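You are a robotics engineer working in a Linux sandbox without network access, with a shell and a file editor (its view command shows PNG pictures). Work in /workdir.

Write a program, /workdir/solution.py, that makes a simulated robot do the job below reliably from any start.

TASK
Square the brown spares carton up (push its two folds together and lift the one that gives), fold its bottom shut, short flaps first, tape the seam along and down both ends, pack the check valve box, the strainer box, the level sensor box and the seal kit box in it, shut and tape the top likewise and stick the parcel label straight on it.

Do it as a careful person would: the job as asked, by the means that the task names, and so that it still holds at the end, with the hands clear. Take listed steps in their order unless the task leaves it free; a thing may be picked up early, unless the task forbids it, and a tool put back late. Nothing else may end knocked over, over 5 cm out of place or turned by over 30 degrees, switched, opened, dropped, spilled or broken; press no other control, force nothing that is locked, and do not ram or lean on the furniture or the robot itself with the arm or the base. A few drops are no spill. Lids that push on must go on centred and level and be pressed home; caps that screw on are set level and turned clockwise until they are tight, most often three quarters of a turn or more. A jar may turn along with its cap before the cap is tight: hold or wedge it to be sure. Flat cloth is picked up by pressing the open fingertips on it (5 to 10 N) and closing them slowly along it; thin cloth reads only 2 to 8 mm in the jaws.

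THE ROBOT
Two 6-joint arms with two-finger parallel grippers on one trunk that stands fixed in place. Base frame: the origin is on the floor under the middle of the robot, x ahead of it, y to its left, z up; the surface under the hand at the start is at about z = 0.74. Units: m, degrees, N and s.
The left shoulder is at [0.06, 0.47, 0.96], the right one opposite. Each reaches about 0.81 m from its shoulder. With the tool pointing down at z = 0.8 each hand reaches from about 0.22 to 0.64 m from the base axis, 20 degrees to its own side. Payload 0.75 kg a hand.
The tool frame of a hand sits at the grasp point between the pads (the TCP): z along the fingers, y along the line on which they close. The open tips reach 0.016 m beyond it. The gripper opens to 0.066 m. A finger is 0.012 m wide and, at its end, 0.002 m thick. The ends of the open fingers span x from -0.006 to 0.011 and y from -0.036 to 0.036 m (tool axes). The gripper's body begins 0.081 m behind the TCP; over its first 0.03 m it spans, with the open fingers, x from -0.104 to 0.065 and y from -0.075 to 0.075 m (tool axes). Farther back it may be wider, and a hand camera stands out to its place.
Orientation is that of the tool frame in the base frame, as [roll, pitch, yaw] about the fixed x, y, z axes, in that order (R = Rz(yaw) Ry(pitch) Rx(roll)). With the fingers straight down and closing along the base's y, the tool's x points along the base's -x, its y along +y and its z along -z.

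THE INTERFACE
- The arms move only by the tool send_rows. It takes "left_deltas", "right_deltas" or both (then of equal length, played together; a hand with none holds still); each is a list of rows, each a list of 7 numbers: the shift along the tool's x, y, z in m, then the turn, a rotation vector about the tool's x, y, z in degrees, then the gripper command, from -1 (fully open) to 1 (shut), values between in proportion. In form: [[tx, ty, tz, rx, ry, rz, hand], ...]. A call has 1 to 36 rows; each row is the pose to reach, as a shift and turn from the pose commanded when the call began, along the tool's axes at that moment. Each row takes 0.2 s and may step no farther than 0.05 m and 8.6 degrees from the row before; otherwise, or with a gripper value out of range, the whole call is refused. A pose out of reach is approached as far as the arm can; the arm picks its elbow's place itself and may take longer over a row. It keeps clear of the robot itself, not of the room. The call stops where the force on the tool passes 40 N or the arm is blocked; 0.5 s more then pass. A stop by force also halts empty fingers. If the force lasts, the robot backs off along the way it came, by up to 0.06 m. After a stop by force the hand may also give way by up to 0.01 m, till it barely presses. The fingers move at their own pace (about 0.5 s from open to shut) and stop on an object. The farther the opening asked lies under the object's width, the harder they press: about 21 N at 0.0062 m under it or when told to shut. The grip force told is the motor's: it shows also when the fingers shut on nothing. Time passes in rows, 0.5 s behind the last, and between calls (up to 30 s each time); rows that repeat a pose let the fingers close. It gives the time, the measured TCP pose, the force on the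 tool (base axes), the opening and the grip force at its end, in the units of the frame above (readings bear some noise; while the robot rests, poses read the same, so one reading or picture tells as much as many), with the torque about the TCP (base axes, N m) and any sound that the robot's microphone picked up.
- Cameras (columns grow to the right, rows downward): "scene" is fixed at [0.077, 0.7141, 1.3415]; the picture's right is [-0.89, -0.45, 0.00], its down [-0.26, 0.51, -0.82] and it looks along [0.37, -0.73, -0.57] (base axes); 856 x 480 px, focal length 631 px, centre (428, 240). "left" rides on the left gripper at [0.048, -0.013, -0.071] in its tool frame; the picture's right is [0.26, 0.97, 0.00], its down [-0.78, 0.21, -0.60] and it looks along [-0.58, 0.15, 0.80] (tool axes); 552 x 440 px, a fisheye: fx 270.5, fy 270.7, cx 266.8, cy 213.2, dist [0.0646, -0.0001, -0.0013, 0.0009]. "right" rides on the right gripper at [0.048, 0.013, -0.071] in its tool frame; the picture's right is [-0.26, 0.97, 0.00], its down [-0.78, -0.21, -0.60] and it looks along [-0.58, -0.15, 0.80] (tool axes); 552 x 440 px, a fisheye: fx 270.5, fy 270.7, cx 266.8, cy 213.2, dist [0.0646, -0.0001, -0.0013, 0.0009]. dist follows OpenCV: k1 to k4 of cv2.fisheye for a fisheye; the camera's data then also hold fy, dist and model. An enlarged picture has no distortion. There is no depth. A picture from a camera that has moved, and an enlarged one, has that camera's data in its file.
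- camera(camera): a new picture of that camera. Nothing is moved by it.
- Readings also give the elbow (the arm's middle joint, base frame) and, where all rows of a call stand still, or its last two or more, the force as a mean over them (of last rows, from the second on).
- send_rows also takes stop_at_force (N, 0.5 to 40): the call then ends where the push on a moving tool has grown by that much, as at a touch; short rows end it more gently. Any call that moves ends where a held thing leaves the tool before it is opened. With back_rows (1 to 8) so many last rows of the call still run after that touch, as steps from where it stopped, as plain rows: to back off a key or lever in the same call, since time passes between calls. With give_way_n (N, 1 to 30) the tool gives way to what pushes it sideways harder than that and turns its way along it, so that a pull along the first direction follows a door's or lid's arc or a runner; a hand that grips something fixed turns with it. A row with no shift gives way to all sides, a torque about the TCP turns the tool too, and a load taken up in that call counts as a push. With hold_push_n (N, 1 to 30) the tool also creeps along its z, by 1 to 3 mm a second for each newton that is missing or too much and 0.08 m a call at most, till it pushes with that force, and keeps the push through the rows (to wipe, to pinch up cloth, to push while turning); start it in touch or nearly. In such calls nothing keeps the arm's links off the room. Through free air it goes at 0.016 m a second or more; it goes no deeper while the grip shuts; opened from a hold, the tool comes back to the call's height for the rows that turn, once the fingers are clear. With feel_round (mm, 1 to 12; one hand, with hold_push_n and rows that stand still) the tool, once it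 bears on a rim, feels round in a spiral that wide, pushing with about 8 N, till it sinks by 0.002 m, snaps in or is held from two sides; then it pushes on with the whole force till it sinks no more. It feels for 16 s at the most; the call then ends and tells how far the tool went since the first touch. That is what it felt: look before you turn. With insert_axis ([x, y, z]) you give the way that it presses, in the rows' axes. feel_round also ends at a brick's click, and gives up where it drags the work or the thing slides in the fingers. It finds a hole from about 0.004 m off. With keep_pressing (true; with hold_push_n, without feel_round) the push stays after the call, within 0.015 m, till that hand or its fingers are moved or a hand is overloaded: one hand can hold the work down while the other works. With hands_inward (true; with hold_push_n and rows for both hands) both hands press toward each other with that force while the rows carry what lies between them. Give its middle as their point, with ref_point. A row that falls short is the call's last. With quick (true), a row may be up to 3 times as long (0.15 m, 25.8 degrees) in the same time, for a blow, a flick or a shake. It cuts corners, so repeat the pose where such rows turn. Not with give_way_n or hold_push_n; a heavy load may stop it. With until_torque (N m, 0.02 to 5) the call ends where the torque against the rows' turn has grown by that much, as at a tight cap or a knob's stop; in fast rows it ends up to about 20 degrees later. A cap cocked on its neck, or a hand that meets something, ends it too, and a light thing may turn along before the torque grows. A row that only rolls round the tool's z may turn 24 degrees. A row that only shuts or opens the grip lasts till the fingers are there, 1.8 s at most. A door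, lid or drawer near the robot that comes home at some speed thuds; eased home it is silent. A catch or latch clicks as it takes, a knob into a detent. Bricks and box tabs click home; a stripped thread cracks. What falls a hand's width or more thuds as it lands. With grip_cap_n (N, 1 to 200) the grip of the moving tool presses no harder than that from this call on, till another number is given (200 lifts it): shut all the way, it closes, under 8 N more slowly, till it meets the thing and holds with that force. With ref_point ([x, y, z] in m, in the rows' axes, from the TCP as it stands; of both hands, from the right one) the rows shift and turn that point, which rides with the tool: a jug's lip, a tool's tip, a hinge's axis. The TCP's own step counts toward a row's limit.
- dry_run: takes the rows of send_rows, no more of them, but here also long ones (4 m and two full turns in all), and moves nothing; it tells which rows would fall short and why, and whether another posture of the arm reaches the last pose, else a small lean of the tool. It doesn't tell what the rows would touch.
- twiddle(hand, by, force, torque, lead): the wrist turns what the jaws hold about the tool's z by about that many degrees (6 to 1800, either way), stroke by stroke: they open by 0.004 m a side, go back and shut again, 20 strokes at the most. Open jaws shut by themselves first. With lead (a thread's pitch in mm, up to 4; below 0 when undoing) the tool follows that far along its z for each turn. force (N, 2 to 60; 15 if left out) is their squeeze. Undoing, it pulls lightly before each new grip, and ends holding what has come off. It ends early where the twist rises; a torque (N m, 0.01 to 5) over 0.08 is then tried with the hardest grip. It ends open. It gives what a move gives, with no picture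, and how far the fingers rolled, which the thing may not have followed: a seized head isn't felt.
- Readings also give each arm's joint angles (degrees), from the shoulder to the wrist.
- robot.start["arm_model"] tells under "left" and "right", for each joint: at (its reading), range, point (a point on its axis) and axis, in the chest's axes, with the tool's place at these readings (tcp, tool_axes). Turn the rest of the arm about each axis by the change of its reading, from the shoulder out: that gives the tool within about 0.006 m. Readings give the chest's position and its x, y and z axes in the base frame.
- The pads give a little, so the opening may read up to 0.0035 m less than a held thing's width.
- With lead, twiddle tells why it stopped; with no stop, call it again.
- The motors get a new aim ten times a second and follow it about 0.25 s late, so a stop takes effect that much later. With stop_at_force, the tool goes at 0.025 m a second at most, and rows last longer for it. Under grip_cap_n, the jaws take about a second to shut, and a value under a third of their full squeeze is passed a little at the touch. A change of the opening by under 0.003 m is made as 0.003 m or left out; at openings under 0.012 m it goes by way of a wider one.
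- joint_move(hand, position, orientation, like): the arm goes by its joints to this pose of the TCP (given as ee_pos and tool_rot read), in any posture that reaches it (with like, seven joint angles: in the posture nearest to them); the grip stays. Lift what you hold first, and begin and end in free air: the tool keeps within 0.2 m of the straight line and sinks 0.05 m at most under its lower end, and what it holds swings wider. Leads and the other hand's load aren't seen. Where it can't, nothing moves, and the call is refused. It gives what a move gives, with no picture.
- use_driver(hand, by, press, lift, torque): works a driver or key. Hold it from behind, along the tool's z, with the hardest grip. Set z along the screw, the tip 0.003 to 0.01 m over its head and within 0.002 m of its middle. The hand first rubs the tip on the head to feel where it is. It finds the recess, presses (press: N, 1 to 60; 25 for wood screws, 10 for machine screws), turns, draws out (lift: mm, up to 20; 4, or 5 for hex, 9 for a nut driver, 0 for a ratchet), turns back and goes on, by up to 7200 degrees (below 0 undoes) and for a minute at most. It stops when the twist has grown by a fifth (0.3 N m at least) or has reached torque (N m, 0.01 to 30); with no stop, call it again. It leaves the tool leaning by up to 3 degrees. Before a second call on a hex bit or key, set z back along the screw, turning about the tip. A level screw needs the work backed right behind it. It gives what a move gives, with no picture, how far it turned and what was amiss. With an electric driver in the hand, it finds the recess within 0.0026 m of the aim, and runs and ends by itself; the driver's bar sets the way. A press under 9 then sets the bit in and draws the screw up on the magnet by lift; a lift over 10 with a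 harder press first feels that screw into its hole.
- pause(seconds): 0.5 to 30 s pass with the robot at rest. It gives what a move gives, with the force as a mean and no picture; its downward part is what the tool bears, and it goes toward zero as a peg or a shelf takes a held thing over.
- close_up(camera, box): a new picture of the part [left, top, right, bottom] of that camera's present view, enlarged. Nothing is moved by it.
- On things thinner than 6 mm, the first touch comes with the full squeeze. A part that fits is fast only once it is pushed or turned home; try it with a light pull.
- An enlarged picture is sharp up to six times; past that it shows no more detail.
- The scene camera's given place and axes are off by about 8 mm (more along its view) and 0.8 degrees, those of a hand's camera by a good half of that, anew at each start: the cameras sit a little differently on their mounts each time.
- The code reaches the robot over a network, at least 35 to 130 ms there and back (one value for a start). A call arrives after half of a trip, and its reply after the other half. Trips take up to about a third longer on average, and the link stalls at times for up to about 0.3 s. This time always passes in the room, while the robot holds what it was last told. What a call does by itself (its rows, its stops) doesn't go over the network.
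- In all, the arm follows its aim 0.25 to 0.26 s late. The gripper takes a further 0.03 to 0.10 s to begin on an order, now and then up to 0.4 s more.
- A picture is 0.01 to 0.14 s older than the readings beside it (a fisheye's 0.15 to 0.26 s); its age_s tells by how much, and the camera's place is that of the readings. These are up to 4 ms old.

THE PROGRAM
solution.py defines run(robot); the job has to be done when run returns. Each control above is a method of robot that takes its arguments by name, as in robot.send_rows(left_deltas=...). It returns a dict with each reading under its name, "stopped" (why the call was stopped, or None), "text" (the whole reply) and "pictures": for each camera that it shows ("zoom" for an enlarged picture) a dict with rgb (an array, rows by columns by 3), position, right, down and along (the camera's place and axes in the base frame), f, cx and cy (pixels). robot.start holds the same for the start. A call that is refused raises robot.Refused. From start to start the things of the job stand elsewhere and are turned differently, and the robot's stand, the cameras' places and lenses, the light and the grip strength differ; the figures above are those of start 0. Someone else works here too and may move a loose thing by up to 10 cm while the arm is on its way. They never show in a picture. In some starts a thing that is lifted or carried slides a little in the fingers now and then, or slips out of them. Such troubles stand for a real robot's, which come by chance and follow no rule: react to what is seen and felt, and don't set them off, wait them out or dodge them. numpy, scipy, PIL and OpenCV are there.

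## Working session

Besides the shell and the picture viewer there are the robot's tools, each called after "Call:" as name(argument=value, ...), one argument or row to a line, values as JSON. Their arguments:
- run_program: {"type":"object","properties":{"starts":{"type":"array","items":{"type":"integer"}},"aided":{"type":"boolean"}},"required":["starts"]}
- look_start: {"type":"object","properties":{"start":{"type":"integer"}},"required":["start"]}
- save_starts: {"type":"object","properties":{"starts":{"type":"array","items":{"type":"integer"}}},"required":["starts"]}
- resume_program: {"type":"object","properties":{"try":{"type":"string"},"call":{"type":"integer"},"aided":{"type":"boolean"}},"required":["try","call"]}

Start 0 reads:
time_s: 0.0
left_ee_pos: [0.3194, 0.1536, 1.0336]
left_tool_rot: [179.4, -0.4, 179.9]
left_ft_force: [0.2, -0.3, 0.8]
left_moment: [0.03, -0.01, 0.02]
left_opening: 0.0659
left_gripper_force: 0.0
left_joint angles: [50.7, 10.2, 0.0, 81.9, 0.0, 88.6, 50.5]
left_elbow: [0.1309, 0.383, 1.2448]
right_ee_pos: [0.3847, -0.1631, 0.9704]
right_tool_rot: [-179.4, -0.5, -179.8]
right_ft_force: [0.5, 0.5, -1.3]
right_moment: [0.02, -0.04, 0.05]
right_opening: 0.0659
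right_gripper_force: 0.1
right_joint angles: [43.4, 19.1, 0.0, 81.3, 0.0, 80.4, 43.2]
right_elbow: [0.1719, -0.364, 1.2238]
chest position: [0.0, 0.0, 0.9599]
chest axes: [[1.0, 0.0, 0.0], [0.0, 1.0, 0.0], [0.0, 0.0, 1.0]]
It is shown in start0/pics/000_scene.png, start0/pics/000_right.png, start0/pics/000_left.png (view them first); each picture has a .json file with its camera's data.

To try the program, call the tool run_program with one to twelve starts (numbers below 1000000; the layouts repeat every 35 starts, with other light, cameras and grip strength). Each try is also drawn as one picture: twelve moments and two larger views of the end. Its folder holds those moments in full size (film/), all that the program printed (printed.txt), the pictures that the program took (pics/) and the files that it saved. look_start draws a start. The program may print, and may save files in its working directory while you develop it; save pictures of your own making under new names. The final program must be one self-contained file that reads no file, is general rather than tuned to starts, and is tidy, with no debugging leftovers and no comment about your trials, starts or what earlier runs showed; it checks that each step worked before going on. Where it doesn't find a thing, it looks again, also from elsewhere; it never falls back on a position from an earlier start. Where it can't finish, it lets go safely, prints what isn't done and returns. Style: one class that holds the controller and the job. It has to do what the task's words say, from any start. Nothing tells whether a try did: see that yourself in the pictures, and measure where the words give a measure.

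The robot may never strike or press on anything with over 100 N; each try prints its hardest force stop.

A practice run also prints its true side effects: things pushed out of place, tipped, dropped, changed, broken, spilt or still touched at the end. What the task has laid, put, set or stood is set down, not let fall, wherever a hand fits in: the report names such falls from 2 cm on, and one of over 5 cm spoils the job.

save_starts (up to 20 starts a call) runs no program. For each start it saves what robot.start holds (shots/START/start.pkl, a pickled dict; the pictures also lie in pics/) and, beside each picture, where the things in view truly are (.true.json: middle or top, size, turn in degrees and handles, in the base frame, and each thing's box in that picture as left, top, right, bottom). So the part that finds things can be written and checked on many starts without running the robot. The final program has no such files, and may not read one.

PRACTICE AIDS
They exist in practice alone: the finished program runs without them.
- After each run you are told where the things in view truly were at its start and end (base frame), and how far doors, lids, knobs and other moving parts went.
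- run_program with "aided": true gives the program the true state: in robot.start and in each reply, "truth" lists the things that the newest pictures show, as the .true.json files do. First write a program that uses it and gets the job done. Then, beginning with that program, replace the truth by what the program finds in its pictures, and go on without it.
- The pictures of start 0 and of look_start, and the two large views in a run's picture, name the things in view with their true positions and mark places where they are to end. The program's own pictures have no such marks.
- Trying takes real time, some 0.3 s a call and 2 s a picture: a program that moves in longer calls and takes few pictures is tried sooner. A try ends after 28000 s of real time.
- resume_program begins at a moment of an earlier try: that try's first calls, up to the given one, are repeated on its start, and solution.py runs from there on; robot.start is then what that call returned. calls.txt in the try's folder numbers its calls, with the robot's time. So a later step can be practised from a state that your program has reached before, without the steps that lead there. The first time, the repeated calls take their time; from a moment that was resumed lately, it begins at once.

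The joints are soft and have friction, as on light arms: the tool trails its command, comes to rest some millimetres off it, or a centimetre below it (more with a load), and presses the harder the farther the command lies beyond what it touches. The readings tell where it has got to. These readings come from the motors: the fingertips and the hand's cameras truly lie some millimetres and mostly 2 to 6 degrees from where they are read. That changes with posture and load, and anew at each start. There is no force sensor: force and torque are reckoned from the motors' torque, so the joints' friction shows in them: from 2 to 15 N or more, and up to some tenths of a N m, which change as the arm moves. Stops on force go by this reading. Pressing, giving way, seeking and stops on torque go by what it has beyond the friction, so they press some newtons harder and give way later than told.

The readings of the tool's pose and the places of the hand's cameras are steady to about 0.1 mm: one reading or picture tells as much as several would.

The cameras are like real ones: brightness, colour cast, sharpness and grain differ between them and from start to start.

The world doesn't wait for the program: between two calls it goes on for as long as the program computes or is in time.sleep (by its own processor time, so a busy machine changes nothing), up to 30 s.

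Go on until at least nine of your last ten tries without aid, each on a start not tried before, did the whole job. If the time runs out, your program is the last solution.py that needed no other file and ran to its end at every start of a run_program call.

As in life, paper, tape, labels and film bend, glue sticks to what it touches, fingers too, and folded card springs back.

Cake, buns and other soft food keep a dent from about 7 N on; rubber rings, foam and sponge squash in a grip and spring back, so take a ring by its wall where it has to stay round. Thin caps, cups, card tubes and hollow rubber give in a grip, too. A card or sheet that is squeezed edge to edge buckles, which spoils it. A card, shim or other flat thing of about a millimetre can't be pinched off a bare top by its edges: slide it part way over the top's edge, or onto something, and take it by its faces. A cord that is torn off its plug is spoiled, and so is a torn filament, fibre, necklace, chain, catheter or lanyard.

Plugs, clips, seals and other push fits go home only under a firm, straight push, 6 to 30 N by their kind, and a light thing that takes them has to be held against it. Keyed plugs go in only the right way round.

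```bash
cd /workdir; ls -laR . | head -50; cat start0/pics/*.json; nproc; free -g; python3 -c "import sys; print(sys.version)"; pip list 2>/dev/null
```

```text
.:
total 16
drwxr-xr-x  4 agent agent 4096 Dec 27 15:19 .
drwxr-xr-x 22 root  root  4096 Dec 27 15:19 ..
drwxr-xr-x  2 agent agent 4096 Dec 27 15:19 pics
drwxr-xr-x  3 agent agent 4096 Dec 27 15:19 start0

./pics:
total 8
drwxr-xr-x 2 agent agent 4096 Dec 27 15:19 .
drwxr-xr-x 4 agent agent 4096 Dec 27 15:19 ..

./start0:
total 12
drwxr-xr-x 3 agent agent 4096 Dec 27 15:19 .
drwxr-xr-x 4 agent agent 4096 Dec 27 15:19 ..
drwxr-xr-x 2 agent agent 4096 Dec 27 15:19 pics

./start0/pics:
total 1284
drwxr-xr-x 2 agent agent   4096 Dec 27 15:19 .
drwxr-xr-x 3 agent agent   4096 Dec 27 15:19 ..
-rw-r--r-- 1 agent agent    273 Jan  1  1970 000_left.json
-rw-r--r-- 1 agent agent 382591 Jan  1  1970 000_left.png
-rw-r--r-- 1 agent agent    278 Jan  1  1970 000_right.json
-rw-r--r-- 1 agent agent 301402 Jan  1  1970 000_right.png
-rw-r--r-- 1 agent agent    197 Jan  1  1970 000_scene.json
-rw-r--r-- 1 agent agent 602237 Jan  1  1970 000_scene.png
{"position": [0.2726, 0.1398, 1.1027], "right": [-0.2542, 0.9671, 0.0105], "down": [0.7801, 0.1986, 0.5931], "along": [0.5716, 0.159, -0.805], "f": 270.5, "cx": 266.8, "cy": 213.2, "fy": 270.7, "dist": [0.0646, -0.0001, -0.0013, 0.0009], "model": "fisheye", "age_s": 0.197}{"position": [0.3377, -0.1505, 1.0415], "right": [0.2526, 0.9675, -0.0129], "down": [0.7815, -0.1961, 0.5922], "along": [0.5705, -0.1597, -0.8057], "f": 270.5, "cx": 266.8, "cy": 213.2, "fy": 270.7, "dist": [0.0646, -0.0001, -0.0013, 0.0009], "model": "fisheye", "age_s": 0.167}{"position": [0.077, 0.7141, 1.3415], "right": [-0.8922, -0.4517, 0.0], "down": [-0.2592, 0.512, -0.8189], "along": [0.3699, -0.7306, -0.5739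], "f": 630.9, "cx": 428.0, "cy": 240.0, "age_s": 0.104}2
               total        used        free      shared  buff/cache   available
Mem:               3           0           3           0           0           3
Swap:              0           0           0
3.13.15 (main, Aug  5 2026, 12:25:43) [GCC 15.3.0]
```

View /workdir/start0/pics/000_scene.png

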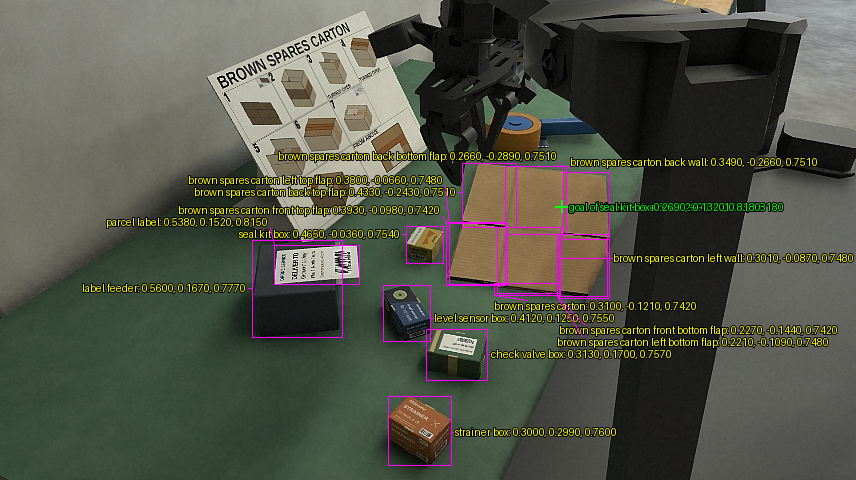

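View /workdir/start0/pics/000_right.png

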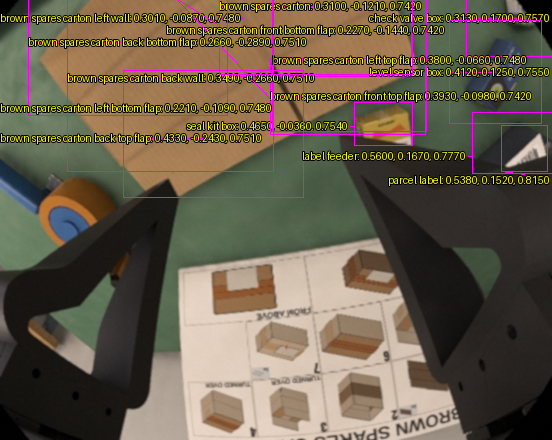

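View /workdir/start0/pics/000_left.png

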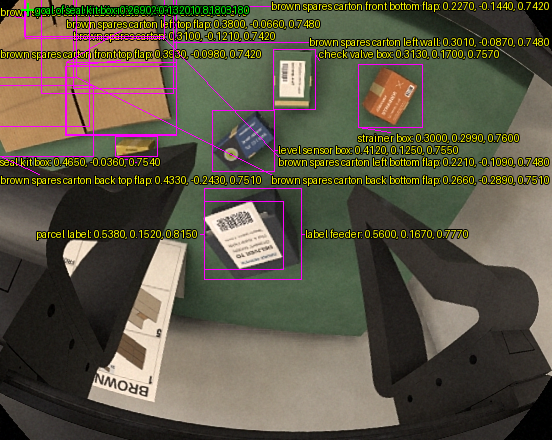

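Call:
save_starts(
  starts=[0,1,2,3,4,5,6,7,8,9,10,11,12,13,14,15,16,17,18,19],
)

```text
shots/0: start.pkl, pics/000_scene.true.json, pics/000_right.true.json, pics/000_left.true.json
shots/1: start.pkl, pics/000_scene.true.json, pics/000_right.true.json, pics/000_left.true.json
shots/2: start.pkl, pics/000_scene.true.json, pics/000_right.true.json, pics/000_left.true.json
shots/3: start.pkl, pics/000_scene.true.json, pics/000_right.true.json, pics/000_left.true.json
shots/4: start.pkl, pics/000_scene.true.json, pics/000_right.true.json, pics/000_left.true.json
shots/5: start.pkl, pics/000_scene.true.json, pics/000_right.true.json, pics/000_left.true.json
shots/6: start.pkl, pics/000_scene.true.json, pics/000_right.true.json, pics/000_left.true.json
shots/7: start.pkl, pics/000_scene.true.json, pics/000_right.true.json, pics/000_left.true.json
shots/8: start.pkl, pics/000_scene.true.json, pics/000_right.true.json, pics/000_left.true.json
shots/9: start.pkl, pics/000_scene.true.json, pics/000_right.true.json, pics/000_left.true.json
shots/10: start.pkl, pics/000_scene.true.json, pics/000_right.true.json, pics/000_left.true.json
shots/11: start.pkl, pics/000_scene.true.json, pics/000_right.true.json, pics/000_left.true.json
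shots/12: start.pkl, pics/000_scene.true.json, pics/000_right.true.json, pics/000_left.true.json
shots/13: start.pkl, pics/000_scene.true.json, pics/000_right.true.json, pics/000_left.true.json
shots/14: start.pkl, pics/000_scene.true.json, pics/000_right.true.json, pics/000_left.true.json
shots/15: start.pkl, pics/000_scene.true.json, pics/000_right.true.json, pics/000_left.true.json
shots/16: start.pkl, pics/000_scene.true.json, pics/000_right.true.json, pics/000_left.true.json
shots/17: start.pkl, pics/000_scene.true.json, pics/000_right.true.json, pics/000_left.true.json
shots/18: start.pkl, pics/000_scene.true.json, pics/000_right.true.json, pics/000_left.true.json
shots/19: start.pkl, pics/000_scene.true.json, pics/000_right.true.json, pics/000_left.true.json
```

```bash
cd /workdir; find . -type f | head -30; cat shots/0/pics/*scene.true.json; python3 -c "
import pickle
d=pickle.load(open('shots/0/start.pkl','rb'))
for k,v in d.items():
    if k=='pictures':
        for c,p in v.items(): print(c,{a:(b if a!='rgb' else b.shape) for a,b in p.items()})
    else: print(k,v)
"; python3 -c "import cv2,scipy,numpy,PIL; print(cv2.__version__,scipy.__version__,numpy.__version__)"; python3 -c "import matplotlib" ; python3 -c "import mujoco"
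```

```text
./shots/3/start.pkl
./shots/3/pics/000_scene.png
./shots/3/pics/000_left.json
./shots/3/pics/000_left.png
./shots/3/pics/000_scene.json
./shots/3/pics/000_scene.true.json
./shots/3/pics/000_right.true.json
./shots/3/pics/000_right.png
./shots/3/pics/000_left.true.json
./shots/3/pics/000_right.json
./shots/8/start.pkl
./shots/8/pics/000_scene.png
./shots/8/pics/000_left.json
./shots/8/pics/000_left.png
./shots/8/pics/000_scene.json
./shots/8/pics/000_scene.true.json
./shots/8/pics/000_right.true.json
./shots/8/pics/000_right.png
./shots/8/pics/000_left.true.json
./shots/8/pics/000_right.json
./shots/5/start.pkl
./shots/5/pics/000_scene.png
./shots/5/pics/000_left.json
./shots/5/pics/000_left.png
./shots/5/pics/000_scene.json
./shots/5/pics/000_scene.true.json
./shots/5/pics/000_right.true.json
./shots/5/pics/000_right.png
./shots/5/pics/000_left.true.json
./shots/5/pics/000_right.json
{"time_s": 0.0, "things": [{"name": "brown spares carton", "centre": [0.31, -0.121, 0.742], "size": [0.22, 0.096, 0.004], "yaw": -75.0, "tilt": 0, "foot_top_z": [0.74, 0.743], "box": [494, 283, 560, 295]}, {"name": "check valve box", "centre": [0.313, 0.17, 0.757], "size": [0.07, 0.045, 0.035], "yaw": 12.0, "tilt": 0, "foot_top_z": [0.74, 0.775], "box": [426, 329, 487, 380]}, {"name": "brown spares carton inside", "top": [0.269, -0.132, 0.818], "size": [0.208, 0.138], "yaw": -75.0}, {"name": "strainer box", "centre": [0.3, 0.299, 0.76], "size": [0.06, 0.04, 0.04], "yaw": 171.0, "tilt": 0, "foot_top_z": [0.74, 0.78], "box": [388, 396, 451, 465]}, {"name": "level sensor box", "centre": [0.412, 0.125, 0.755], "size": [0.08, 0.04, 0.03], "yaw": 141.0, "tilt": 0, "foot_top_z": [0.74, 0.77], "box": [383, 285, 430, 341]}, {"name": "seal kit box", "centre": [0.465, -0.036, 0.754], "size":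 [0.055, 0.045, 0.028], "yaw": 97.0, "tilt": 0, "foot_top_z": [0.74, 0.768], "box": [406, 226, 443, 263]}, {"name": "parcel label", "centre": [0.538, 0.152, 0.815], "size": [0.076, 0.114, 0.0], "yaw": -55.0, "tilt": 0, "foot_top_z": [0.814, 0.816], "box": [274, 245, 359, 284]}, {"name": "brown spares carton front top flap", "centre": [0.393, -0.098, 0.742], "handles": [[0.422, -0.09, 0.742]], "moves": "turns", "axis": [0.26, -0.96, 0.0], "pivot": [0.356, -0.108, 0.742], "now": 0.0, "shut_open": [90.0, 0.0], "box": [446, 222, 505, 285]}, {"name": "brown spares carton back top flap", "centre": [0.433, -0.243, 0.751], "handles": [[0.461, -0.235, 0.751]], "moves": "turns", "axis": [-0.26, 0.96, 0.0], "pivot": [0.396, -0.253, 0.751], "now": 0.0, "shut_open": [90.0, 0.0], "box": [462, 163, 516, 227]}, {"name": "brown spares carton left top flap", "centre": [0.38, -0.066, 0.748], "handles": [[0.409, -0.058, 0.748]], "moves": "turns", "axis": [-0.26, 0.96, -0.03], "pivot": [0.343, -0.076, 0.748], "now": 0.0, "shut_open": [90.0, 0.0], "box": [449, 223, 507, 284]}, {"name": "brown spares carton back wall", "centre": [0.349, -0.266, 0.751], "moves": "turns", "axis": [-0.96, -0.26, 0.0], "pivot": [0.378, -0.372, 0.749], "now": 178.0, "shut_open": [90.0, 0.0], "box": [505, 166, 566, 234]}, {"name": "brown spares carton left wall", "centre": [0.301, -0.087, 0.748], "moves": "turns", "axis": [-0.96, -0.26, 0.0], "pivot": [0.32, -0.16, 0.749], "now": 2.0, "shut_open": [90.0, 0.0], "box": [497, 227, 560, 293]}, {"name": "brown spares carton front bottom flap", "centre": [0.227, -0.144, 0.742], "handles": [[0.188, -0.117, 0.742]], "moves": "turns", "axis": [-0.26, 0.96, 0.0], "pivot": [0.263, -0.134, 0.742], "now": 0.0, "shut_open": [90.0, 0.0], "box": [559, 234, 609, 298]}, {"name": "brown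 spares carton back bottom flap", "centre": [0.266, -0.289, 0.751], "handles": [[0.247, -0.331, 0.751]], "moves": "turns", "axis": [0.26, -0.96, 0.0], "pivot": [0.303, -0.278, 0.751], "now": 0.0, "shut_open": [90.0, 0.0], "box": [563, 172, 609, 239]}, {"name": "brown spares carton left bottom flap", "centre": [0.221, -0.109, 0.748], "handles": [[0.199, -0.14, 0.749]], "moves": "turns", "axis": [0.26, -0.96, 0.03], "pivot": [0.258, -0.099, 0.748], "now": 0.0, "shut_open": [90.0, 0.0], "box": [557, 234, 607, 296]}, {"name": "label feeder", "centre": [0.56, 0.167, 0.777], "size": [0.12, 0.118, 0.075], "yaw": -55.0, "tilt": 0, "foot_top_z": [0.74, 0.815], "box": [252, 240, 342, 337]}]}stopped None
text time_s: 0.0
left_ee_pos: [0.3194, 0.1536, 1.0336]
left_tool_rot: [179.4, -0.4, 179.9]
left_ft_force: [0.2, -0.3, 0.8]
left_moment: [0.03, -0.01, 0.02]
left_opening: 0.0659
left_gripper_force: 0.0
left_joint angles: [50.7, 10.2, 0.0, 81.9, 0.0, 88.6, 50.5]
left_elbow: [0.1309, 0.383, 1.2448]
right_ee_pos: [0.3847, -0.1631, 0.9704]
right_tool_rot: [-179.4, -0.5, -179.8]
right_ft_force: [0.5, 0.5, -1.3]
right_moment: [0.02, -0.04, 0.05]
right_opening: 0.0659
right_gripper_force: 0.1
right_joint angles: [43.4, 19.1, 0.0, 81.3, 0.0, 80.4, 43.2]
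right_elbow: [0.1719, -0.364, 1.2238]
chest position: [0.0, 0.0, 0.9599]
chest axes: [[1.0, 0.0, 0.0], [0.0, 1.0, 0.0], [0.0, 0.0, 1.0]]
time_s 0.0
left_ee_pos [0.3194, 0.1536, 1.0336]
left_tool_rot [179.4, -0.4, 179.9]
left_ft_force [0.2, -0.3, 0.8]
left_moment [0.03, -0.01, 0.02]
left_opening 0.0659
left_gripper_force 0.0
left_joint angles [50.7, 10.2, 0.0, 81.9, 0.0, 88.6, 50.5]
left_elbow [0.1309, 0.383, 1.2448]
right_ee_pos [0.3847, -0.1631, 0.9704]
right_tool_rot [-179.4, -0.5, -179.8]
right_ft_force [0.5, 0.5, -1.3]
right_moment [0.02, -0.04, 0.05]
right_opening 0.0659
right_gripper_force 0.1
right_joint angles [43.4, 19.1, 0.0, 81.3, 0.0, 80.4, 43.2]
right_elbow [0.1719, -0.364, 1.2238]
chest position [0.0, 0.0, 0.9599]
chest axes [[1.0, 0.0, 0.0], [0.0, 1.0, 0.0], [0.0, 0.0, 1.0]]
scene {'position': array([0.077 , 0.7141, 1.3415]), 'right': array([-0.8922, -0.4517,  0.    ]), 'down': array([-0.2592,  0.512 , -0.8189]), 'along': array([ 0.3699, -0.7306, -0.5739]), 'f': 630.9, 'cx': 428.0, 'cy': 240.0, 'age_s': 0.104, 'rgb': (480, 856, 3)}
right {'position': array([ 0.3377, -0.1505,  1.0415]), 'right': array([ 0.2526,  0.9675, -0.0129]), 'down': array([ 0.7815, -0.1961,  0.5922]), 'along': array([ 0.5705, -0.1597, -0.8057]), 'f': 270.5, 'cx': 266.8, 'cy': 213.2, 'fy': 270.7, 'dist': array([ 0.0646, -0.0001, -0.0013,  0.0009]), 'model': 'fisheye', 'age_s': 0.167, 'rgb': (440, 552, 3)}
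left {'position': array([0.2726, 0.1398, 1.1027]), 'right': array([-0.2542,  0.9671,  0.0105]), 'down': array([0.7801, 0.1986, 0.5931]), 'along': array([ 0.5716,  0.159 , -0.805 ]), 'f': 270.5, 'cx': 266.8, 'cy': 213.2, 'fy': 270.7, 'dist': array([ 0.0646, -0.0001, -0.0013,  0.0009]), 'model': 'fisheye', 'age_s': 0.197, 'rgb': (440, 552, 3)}
arm_model {'left': {'at': [50.68, 10.24, 0.0, 81.93, -0.01, 88.56, 50.53], 'range': [[-175.0, 175.0], [-104.0, 70.0], [0.0, 0.0], [2.0, 178.0], [-175.0, 175.0], [-105.0, 126.0], [-175.0, 175.0]], 'point': [[0.06, 0.47, -0.048], [0.06, 0.47, 0.0], [0.06, 0.47, 0.0], [0.1309, 0.3834, 0.2846], [0.2576, 0.2288, 0.2771], [0.3209, 0.1515, 0.2733], [0.3201, 0.1525, 0.1685]], 'axis': [[0.0, 0.0, -1.0], [0.7736, 0.6337, 0.0], [0.0, 0.0, 0.0], [0.7736, 0.6337, 0.0], [-0.6332, 0.773, 0.0379], [0.7736, 0.6337, 0.0002], [0.0079, -0.0099, 0.9999]], 'slides': [False, False, False, False, False, False, False], 'tcp': [0.3194, 0.1535, 0.0735], 'tool_axes': [[-1.0, 0.0018, 0.0072], [0.0019, 0.9999, 0.0099], [-0.0071, 0.0099, -0.9999]]}, 'right': {'at': [43.42, 19.08, 0.0, 81.27, -0.04, 80.43, 43.18], 'range': [[-175.0, 175.0], [-104.0, 70.0], [0.0, 0.0], [2.0, 178.0], [-175.0, 175.0], [-105.0, 126.0], [-175.0, 175.0]], 'point': [[0.06, -0.47, -0.0481], [0.06, -0.47, 0.0], [0.06, -0.47, 0.0], [0.1721, -0.3639, 0.264], [0.315, -0.2287, 0.2281], [0.3865, -0.1611, 0.2101], [0.3855, -0.1621, 0.1054]], 'axis': [[0.0, 0.0, 1.0], [-0.6873, 0.7264, 0.0], [0.0, 0.0, 0.0], [-0.6873, 0.7264, 0.0], [0.7146, 0.6761, -0.1798], [-0.6874, 0.7263, -0.0008], [-0.0095, -0.01, -0.9999]], 'slides': [False, False, False, False, False, False, False], 'tcp': [0.3847, -0.1631, 0.0104], 'tool_axes': [[-1.0, -0.0035, 0.0087], [-0.0036, 0.9999, -0.01], [-0.0087, -0.01, -0.9999]]}}
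4.12.0 1.16.1 2.3.5Traceback (most recent call last):
  File "<string>", line 1, in <module>
    import matplotlib
ModuleNotFoundError: No module named 'matplotlib'
```

Call:
save_starts(
  starts=[20,21,22,23,24,25,26,27,28,29,30,31,32,33,34],
)

```text
shots/20: start.pkl, pics/000_scene.true.json, pics/000_right.true.json, pics/000_left.true.json
shots/21: start.pkl, pics/000_scene.true.json, pics/000_right.true.json, pics/000_left.true.json
shots/22: start.pkl, pics/000_scene.true.json, pics/000_right.true.json, pics/000_left.true.json
shots/23: start.pkl, pics/000_scene.true.json, pics/000_right.true.json, pics/000_left.true.json
shots/24: start.pkl, pics/000_scene.true.json, pics/000_right.true.json, pics/000_left.true.json
shots/25: start.pkl, pics/000_scene.true.json, pics/000_right.true.json, pics/000_left.true.json
shots/26: start.pkl, pics/000_scene.true.json, pics/000_right.true.json, pics/000_left.true.json
shots/27: start.pkl, pics/000_scene.true.json, pics/000_right.true.json, pics/000_left.true.json
shots/28: start.pkl, pics/000_scene.true.json, pics/000_right.true.json, pics/000_left.true.json
shots/29: start.pkl, pics/000_scene.true.json, pics/000_right.true.json, pics/000_left.true.json
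shots/30: start.pkl, pics/000_scene.true.json, pics/000_right.true.json, pics/000_left.true.json
shots/31: start.pkl, pics/000_scene.true.json, pics/000_right.true.json, pics/000_left.true.json
shots/32: start.pkl, pics/000_scene.true.json, pics/000_right.true.json, pics/000_left.true.json
shots/33: start.pkl, pics/000_scene.true.json, pics/000_right.true.json, pics/000_left.true.json
shots/34: start.pkl, pics/000_scene.true.json, pics/000_right.true.json, pics/000_left.true.json
```

```bash
cd /workdir; mkdir -p tmp; cat > tools_montage.py <<'E'
import sys,cv2,numpy as np
def montage(files,cols,out,scale=1.0,labels=None):
    ims=[]
    for i,f in enumerate(files):
        im=cv2.imread(f) if isinstance(f,str) else f
        if scale!=1: im=cv2.resize(im,None,fx=scale,fy=scale,interpolation=cv2.INTER_AREA if scale<1 else cv2.INTER_CUBIC)
        im=im.copy()
        t=labels[i] if labels else (f[-28:] if isinstance(f,str) else str(i))
        cv2.putText(im,t,(3,14),0,0.45,(0,255,255),1)
        ims.append(im)
    H=max(i.shape[0] for i in ims);W=max(i.shape[1] for i in ims)
    rows=(len(ims)+cols-1)//cols
    M=np.zeros((rows*H,cols*W,3),np.uint8)
    for k,im in enumerate(ims):
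        r,c=divmod(k,cols);M[r*H:r*H+im.shape[0],c*W:c*W+im.shape[1]]=im
    cv2.imwrite(out,M)
if __name__=='__main__':
    montage(sys.argv[4:],int(sys.argv[1]),sys.argv[3],float(sys.argv[2]))
E
python3 tools_montage.py 3 0.75 tmp/m.png $(for i in 0 1 2 3 4 5 6 7 8 9 10 11; do echo shots/$i/pics/000_scene.png; done)
```

```text
(no output)
```

View /workdir/tmp/m.png

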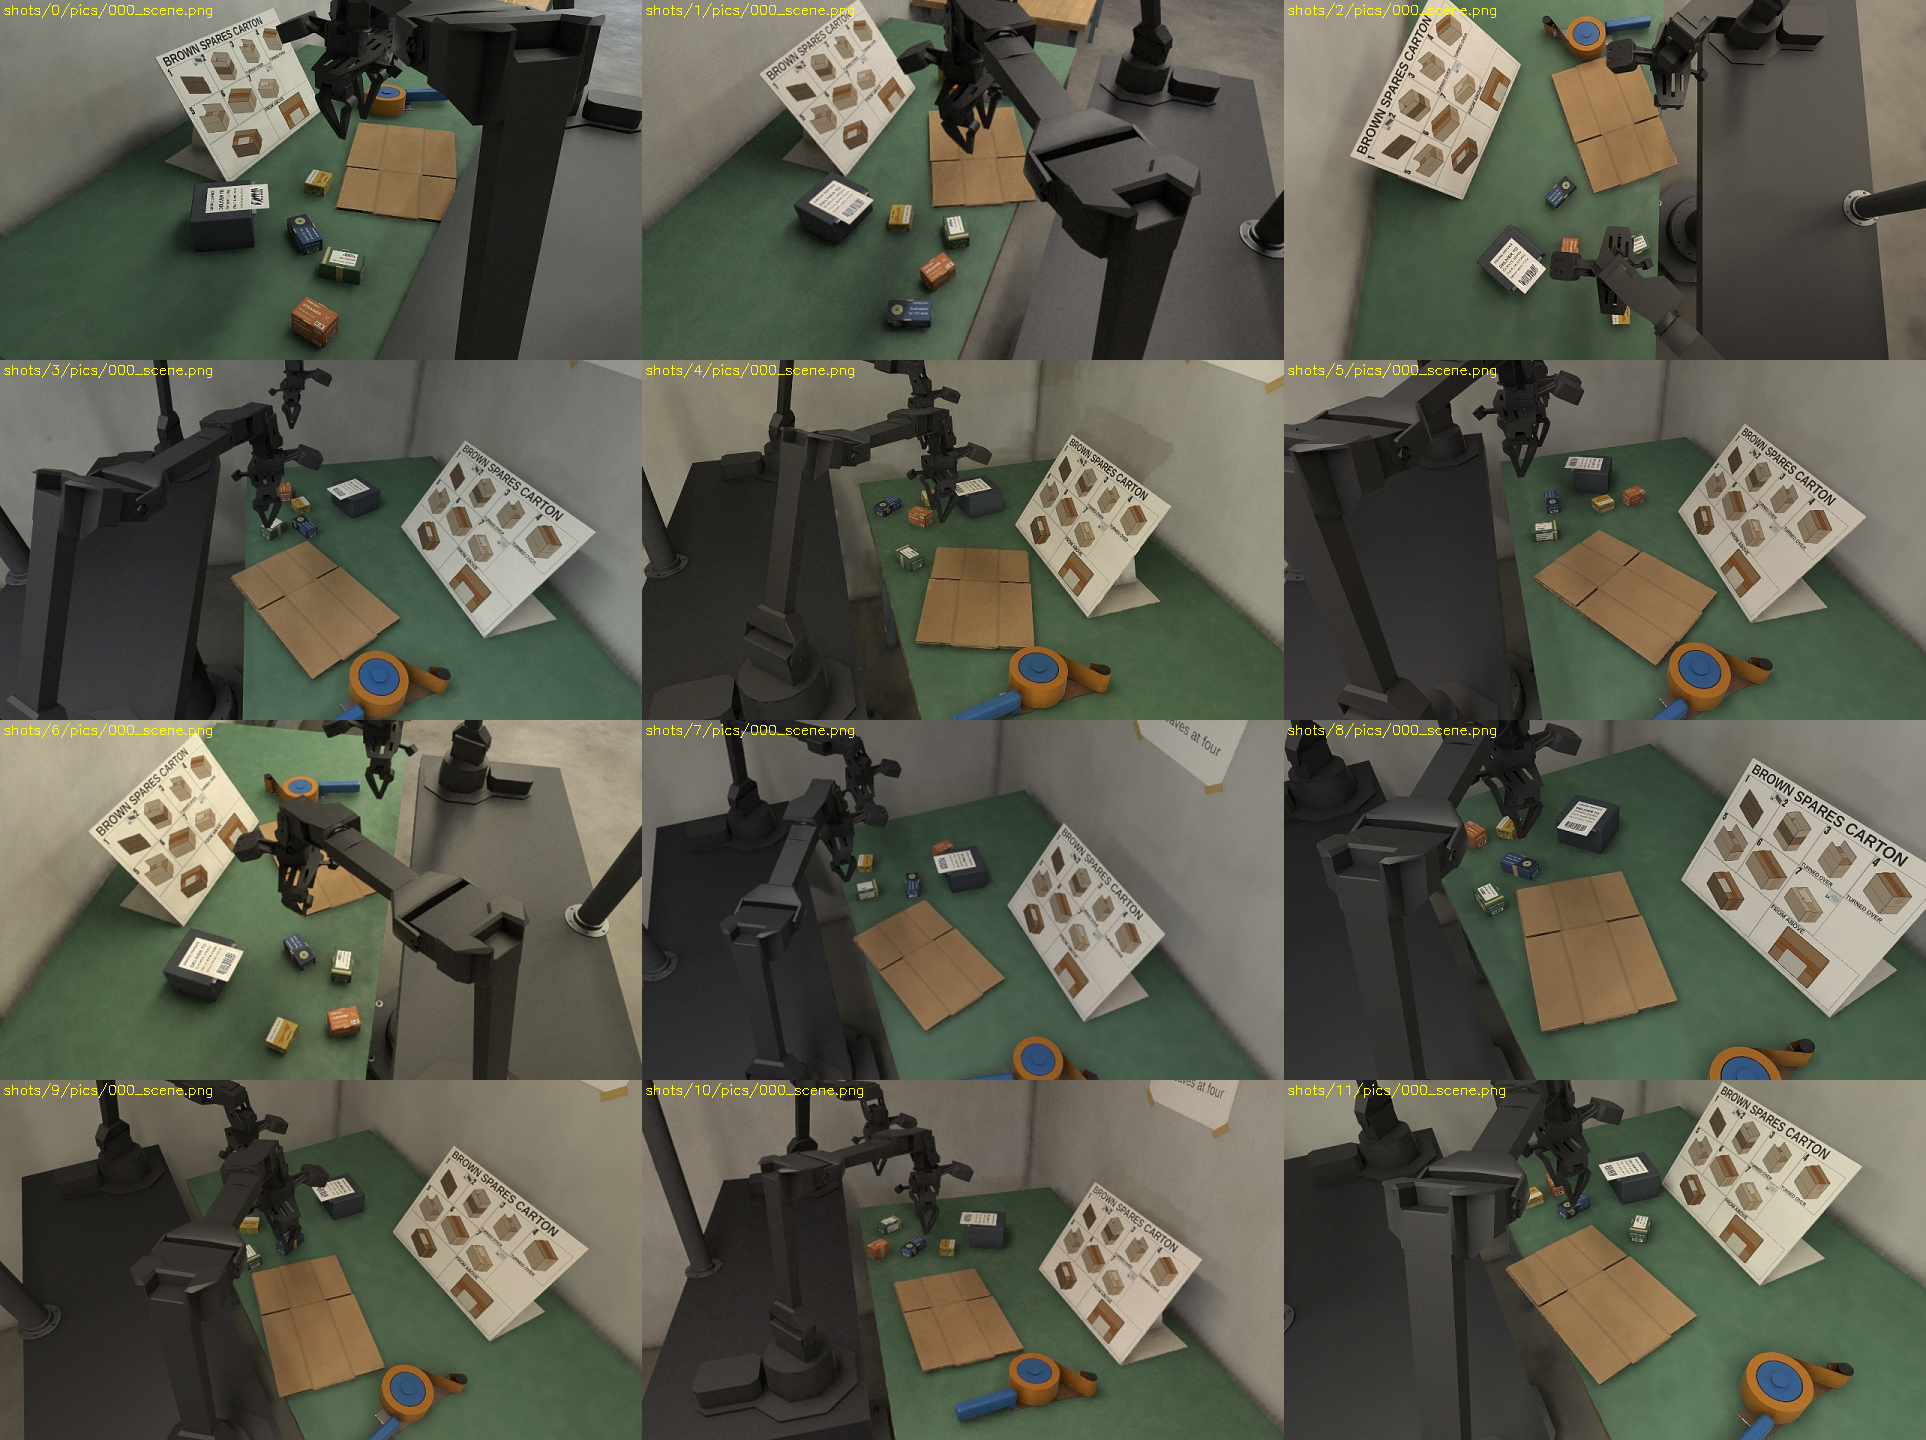

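```bash
cd /workdir; python3 -c "
import json,glob,collections
D=collections.defaultdict(dict)
for s in range(35):
    for c in ['scene','left','right']:
        for t in json.load(open(f'shots/{s}/pics/000_{c}.true.json'))['things']:
            D[t['name']][s]=t
for n,d in D.items():
    print(n,len(d))
for n in D:
    if 'flap' in n or 'wall' in n or 'inside' in n: continue
    print(n)
    import numpy as np
    if n in ('brown spares carton',) or 'tape' in n or 'feeder' in n:
        for s,t in D[n].items(): print('  ',s,t.get('centre'),t.get('size'),t.get('yaw'),t.get('handles',''),t.get('foot_top_z'))
    else:
        c=np.array([t['centre'] for t in D[n].values()]);print('  ',c.min(0),c.max(0),set(tuple(t['size']) for t in D[n].values()))
for s,t in D['brown spares carton inside'].items(): print(s,t)
" | cut -c1-200 | head -190
```

```text
brown spares carton 32
check valve box 35
brown spares carton inside 35
strainer box 35
level sensor box 35
seal kit box 35
parcel label 35
brown spares carton front top flap 31
brown spares carton back top flap 22
brown spares carton left top flap 31
brown spares carton back wall 35
brown spares carton left wall 35
brown spares carton front bottom flap 35
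brown spares carton back bottom flap 35
brown spares carton left bottom flap 35
label feeder 23
brown spares carton right bottom flap 19
brown spares carton right wall 16
brown spares carton
   0 [0.31, -0.121, 0.742] [0.22, 0.096, 0.004] -75.0  [0.74, 0.743]
   1 [0.387, -0.072, 0.742] [0.22, 0.096, 0.004] -65.0  [0.74, 0.743]
   2 [0.376, -0.163, 0.742] [0.22, 0.096, 0.004] -68.0  [0.74, 0.743]
   3 [0.393, -0.031, 0.742] [0.22, 0.096, 0.004] -62.0  [0.74, 0.743]
   4 [0.505, -0.11, 0.742] [0.22, 0.096, 0.004] -111.0  [0.74, 0.743]
   5 [0.413, -0.105, 0.742] [0.22, 0.096, 0.004] -58.0  [0.74, 0.743]
   6 [0.383, -0.119, 0.742] [0.22, 0.096, 0.004] -56.0  [0.74, 0.743]
   7 [0.406, -0.07, 0.742] [0.22, 0.096, 0.004] -73.0  [0.74, 0.743]
   8 [0.447, -0.102, 0.742] [0.22, 0.096, 0.004] -105.0  [0.74, 0.743]
   9 [0.377, -0.136, 0.742] [0.22, 0.096, 0.004] -101.0  [0.74, 0.743]
   10 [0.414, -0.162, 0.742] [0.22, 0.096, 0.004] -87.0  [0.74, 0.743]
   11 [0.362, -0.049, 0.742] [0.22, 0.096, 0.004] -79.0  [0.74, 0.743]
   12 [0.445, -0.037, 0.742] [0.22, 0.096, 0.004] -82.0  [0.74, 0.743]
   14 [0.417, -0.181, 0.742] [0.22, 0.096, 0.004] -88.0  [0.74, 0.743]
   16 [0.369, -0.116, 0.742] [0.22, 0.096, 0.004] -96.0  [0.74, 0.743]
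   17 [0.443, -0.151, 0.742] [0.22, 0.096, 0.004] -96.0  [0.74, 0.743]
   18 [0.328, -0.2, 0.742] [0.22, 0.096, 0.004] -90.0  [0.74, 0.743]
   19 [0.51, -0.125, 0.742] [0.22, 0.096, 0.004] -90.0  [0.74, 0.743]
   20 [0.393, -0.102, 0.742] [0.22, 0.096, 0.004] -65.0  [0.74, 0.743]
   21 [0.488, -0.055, 0.742] [0.22, 0.096, 0.004] -91.0  [0.74, 0.743]
   22 [0.444, -0.166, 0.742] [0.22, 0.096, 0.004] -89.0  [0.74, 0.743]
   23 [0.405, -0.04, 0.742] [0.22, 0.096, 0.004] -64.0  [0.74, 0.743]
   24 [0.415, -0.082, 0.742] [0.22, 0.096, 0.004] -89.0  [0.74, 0.743]
   25 [0.369, -0.146, 0.742] [0.22, 0.096, 0.004] -75.0  [0.74, 0.743]
   26 [0.371, -0.126, 0.742] [0.22, 0.096, 0.004] -71.0  [0.74, 0.743]
   27 [0.449, -0.117, 0.742] [0.22, 0.096, 0.004] -105.0  [0.74, 0.743]
   28 [0.376, -0.122, 0.742] [0.22, 0.096, 0.004] -66.0  [0.74, 0.743]
   29 [0.46, -0.065, 0.742] [0.22, 0.096, 0.004] -69.0  [0.74, 0.743]
   30 [0.46, -0.025, 0.742] [0.22, 0.096, 0.004] -90.0  [0.74, 0.743]
   31 [0.41, -0.175, 0.742] [0.22, 0.096, 0.004] -90.0  [0.74, 0.743]
   33 [0.403, -0.142, 0.742] [0.22, 0.096, 0.004] -99.0  [0.74, 0.743]
   34 [0.474, -0.068, 0.742] [0.22, 0.096, 0.004] -101.0  [0.74, 0.743]
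check valve box
   [ 0.264 -0.056  0.757] [0.625 0.36  0.757] {(0.07, 0.045, 0.035)}
strainer box
   [0.261 0.036 0.76 ] [0.612 0.38  0.76 ] {(0.06, 0.04, 0.04)}
level sensor box
   [ 0.302 -0.048  0.755] [0.598 0.34  0.755] {(0.08, 0.04, 0.03)}
seal kit box
   [ 0.28  -0.036  0.754] [0.564 0.346 0.754] {(0.055, 0.045, 0.028)}
parcel label
   [0.454 0.062 0.815] [0.66  0.315 0.815] {(0.076, 0.114, 0.0)}
label feeder
   0 [0.56, 0.167, 0.777] [0.12, 0.118, 0.075] -55.0  [0.74, 0.815]
   1 [0.639, 0.181, 0.777] [0.12, 0.118, 0.075] -100.0  [0.74, 0.815]
   2 [0.638, 0.165, 0.777] [0.12, 0.118, 0.075] -127.0  [0.74, 0.815]
   4 [0.602, 0.228, 0.777] [0.12, 0.118, 0.075] -81.0  [0.74, 0.815]
   5 [0.508, 0.304, 0.777] [0.12, 0.118, 0.075] -114.0  [0.74, 0.815]
   6 [0.601, 0.233, 0.777] [0.12, 0.118, 0.075] -97.0  [0.74, 0.815]
   7 [0.634, 0.122, 0.777] [0.12, 0.118, 0.075] -96.0  [0.74, 0.815]
   8 [0.588, 0.129, 0.777] [0.12, 0.118, 0.075] -54.0  [0.74, 0.815]
   12 [0.624, 0.221, 0.777] [0.12, 0.118, 0.075] -84.0  [0.74, 0.815]
   13 [0.633, 0.096, 0.777] [0.12, 0.118, 0.075] -127.0  [0.74, 0.815]
   14 [0.603, 0.061, 0.777] [0.12, 0.118, 0.075] -93.0  [0.74, 0.815]
   17 [0.663, 0.139, 0.777] [0.12, 0.118, 0.075] -99.0  [0.74, 0.815]
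   18 [0.478, 0.051, 0.777] [0.12, 0.118, 0.075] -117.0  [0.74, 0.815]
   19 [0.686, 0.13, 0.777] [0.12, 0.118, 0.075] -90.0  [0.74, 0.815]
   20 [0.628, 0.172, 0.777] [0.12, 0.118, 0.075] -98.0  [0.74, 0.815]
   21 [0.586, 0.18, 0.777] [0.12, 0.118, 0.075] -90.0  [0.74, 0.815]
   23 [0.664, 0.239, 0.777] [0.12, 0.118, 0.075] -75.0  [0.74, 0.815]
   27 [0.543, 0.116, 0.777] [0.12, 0.118, 0.075] -89.0  [0.74, 0.815]
   29 [0.647, 0.231, 0.777] [0.12, 0.118, 0.075] -91.0  [0.74, 0.815]
   30 [0.636, 0.23, 0.777] [0.12, 0.118, 0.075] -90.0  [0.74, 0.815]
   32 [0.563, 0.103, 0.777] [0.12, 0.118, 0.075] -92.0  [0.74, 0.815]
   33 [0.519, 0.132, 0.777] [0.12, 0.118, 0.075] -58.0  [0.74, 0.815]
   34 [0.653, 0.193, 0.777] [0.12, 0.118, 0.075] -89.0  [0.74, 0.815]
0 {'name': 'brown spares carton inside', 'top': [0.269, -0.132, 0.818], 'size': [0.208, 0.138], 'yaw': -75.0}
1 {'name': 'brown spares carton inside', 'top': [0.349, -0.09, 0.818], 'size': [0.208, 0.138], 'yaw': -65.0}
2 {'name': 'brown spares carton inside', 'top': [0.337, -0.179, 0.818], 'size': [0.208, 0.138], 'yaw': -68.0}
3 {'name': 'brown spares carton inside', 'top': [0.356, -0.051, 0.818], 'size': [0.208, 0.138], 'yaw': -62.0}
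4 {'name': 'brown spares carton inside', 'top': [0.466, -0.095, 0.818], 'size': [0.208, 0.138], 'yaw': -111.0}
5 {'name': 'brown spares carton inside', 'top': [0.378, -0.128, 0.818], 'size': [0.208, 0.138], 'yaw': -58.0}
6 {'name': 'brown spares carton inside', 'top': [0.348, -0.142, 0.818], 'size': [0.208, 0.138], 'yaw': -56.0}
7 {'name': 'brown spares carton inside', 'top': [0.365, -0.082, 0.818], 'size': [0.208, 0.138], 'yaw': -73.0}
8 {'name': 'brown spares carton inside', 'top': [0.406, -0.091, 0.818], 'size': [0.208, 0.138], 'yaw': -105.0}
9 {'name': 'brown spares carton inside', 'top': [0.336, -0.128, 0.818], 'size': [0.208, 0.138], 'yaw': -101.0}
10 {'name': 'brown spares carton inside', 'top': [0.372, -0.165, 0.818], 'size': [0.208, 0.138], 'yaw': -87.0}
11 {'name': 'brown spares carton inside', 'top': [0.321, -0.057, 0.818], 'size': [0.208, 0.138], 'yaw': -79.0}
12 {'name': 'brown spares carton inside', 'top': [0.403, -0.042, 0.818], 'size': [0.208, 0.138], 'yaw': -82.0}
13 {'name': 'brown spares carton inside', 'top': [0.481, -0.224, 0.818], 'size': [0.208, 0.138], 'yaw': -89.0}
14 {'name': 'brown spares carton inside', 'top': [0.375, -0.183, 0.818], 'size': [0.208, 0.138], 'yaw': -88.0}
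15 {'name': 'brown spares carton inside', 'top': [0.49, -0.136, 0.818], 'size': [0.208, 0.138], 'yaw': -93.0}
16 {'name': 'brown spares carton inside', 'top': [0.327, -0.111, 0.818], 'size': [0.208, 0.138], 'yaw': -96.0}
17 {'name': 'brown spares carton inside', 'top': [0.401, -0.147, 0.818], 'size': [0.208, 0.138], 'yaw': -96.0}
18 {'name': 'brown spares carton inside', 'top': [0.286, -0.201, 0.818], 'size': [0.208, 0.138], 'yaw': -90.0}
19 {'name': 'brown spares carton inside', 'top': [0.468, -0.125, 0.818], 'size': [0.208, 0.138], 'yaw': -90.0}
20 {'name': 'brown spares carton inside', 'top': [0.355, -0.12, 0.818], 'size': [0.208, 0.138], 'yaw': -65.0}
21 {'name': 'brown spares carton inside', 'top': [0.446, -0.054, 0.818], 'size': [0.208, 0.138], 'yaw': -91.0}
22 {'name': 'brown spares carton inside', 'top': [0.402, -0.167, 0.818], 'size': [0.208, 0.138], 'yaw': -89.0}
23 {'name': 'brown spares carton inside', 'top': [0.367, -0.059, 0.818], 'size': [0.208, 0.138], 'yaw': -64.0}
24 {'name': 'brown spares carton inside', 'top': [0.373, -0.083, 0.818], 'size': [0.208, 0.138], 'yaw': -89.0}
25 {'name': 'brown spares carton inside', 'top': [0.328, -0.156, 0.818], 'size': [0.208, 0.138], 'yaw': -75.0}
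26 {'name': 'brown spares carton inside', 'top': [0.331, -0.139, 0.818], 'size': [0.208, 0.138], 'yaw': -71.0}
27 {'name': 'brown spares carton inside', 'top': [0.408, -0.105, 0.818], 'size': [0.208, 0.138], 'yaw': -105.0}
28 {'name': 'brown spares carton inside', 'top': [0.338, -0.139, 0.818], 'size': [0.208, 0.138], 'yaw': -66.0}
29 {'name': 'brown spares carton inside', 'top': [0.421, -0.08, 0.818], 'size': [0.208, 0.138], 'yaw': -69.0}
30 {'name': 'brown spares carton inside', 'top': [0.418, -0.025, 0.818], 'size': [0.208, 0.138], 'yaw': -90.0}
31 {'name': 'brown spares carton inside', 'top': [0.368, -0.175, 0.818], 'size': [0.208, 0.138], 'yaw': -90.0}
32 {'name': 'brown spares carton inside', 'top': [0.458, -0.214, 0.818], 'size': [0.208, 0.138], 'yaw': -102.0}
33 {'name': 'brown spares carton inside', 'top': [0.362, -0.135, 0.818], 'size': [0.208, 0.138], 'yaw': -99.0}
34 {'name': 'brown spares carton inside', 'top': [0.432, -0.06, 0.818], 'size': [0.208, 0.138], 'yaw': -101.0}
```

```bash
cd /workdir; cat > solution.py <<'E'
import numpy as np, cv2
def run(robot):
    print([a for a in dir(robot) if not a.startswith('_')])
    def sv(n,p): cv2.imwrite(n+'.png',p['rgb'][...,::-1])
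    for t in robot.start['truth']: print(t)
    r=robot.close_up(camera='scene',box=[480,80,720,360]); sv('z1',r['pictures']['zoom']); print(r['text'])
    r=robot.close_up(camera='scene',box=[540,130,660,230]); sv('z1a',r['pictures']['zoom'])
    r=robot.close_up(camera='scene',box=[600,170,760,300]); sv('z1b',r['pictures']['zoom'])
    r=robot.close_up(camera='scene',box=[520,220,680,350]); sv('z1c',r['pictures']['zoom'])
    r=robot.close_up(camera='scene',box=[400,340,620,470]); sv('z2',r['pictures']['zoom'])
    r=robot.close_up(camera='scene',box=[320,230,530,400]); sv('z3',r['pictures']['zoom'])
    r=robot.close_up(camera='scene',box=[400,150,500,240]); sv('z4',r['pictures']['zoom'])
    r=robot.send_rows(right_deltas=[[0,0,-0.01*i,0,0,0,-1] for i in range(1,6)])
    print(r['text']); print(r.keys()); print(r['pictures'].keys())
E
```

```text
(no output)
```

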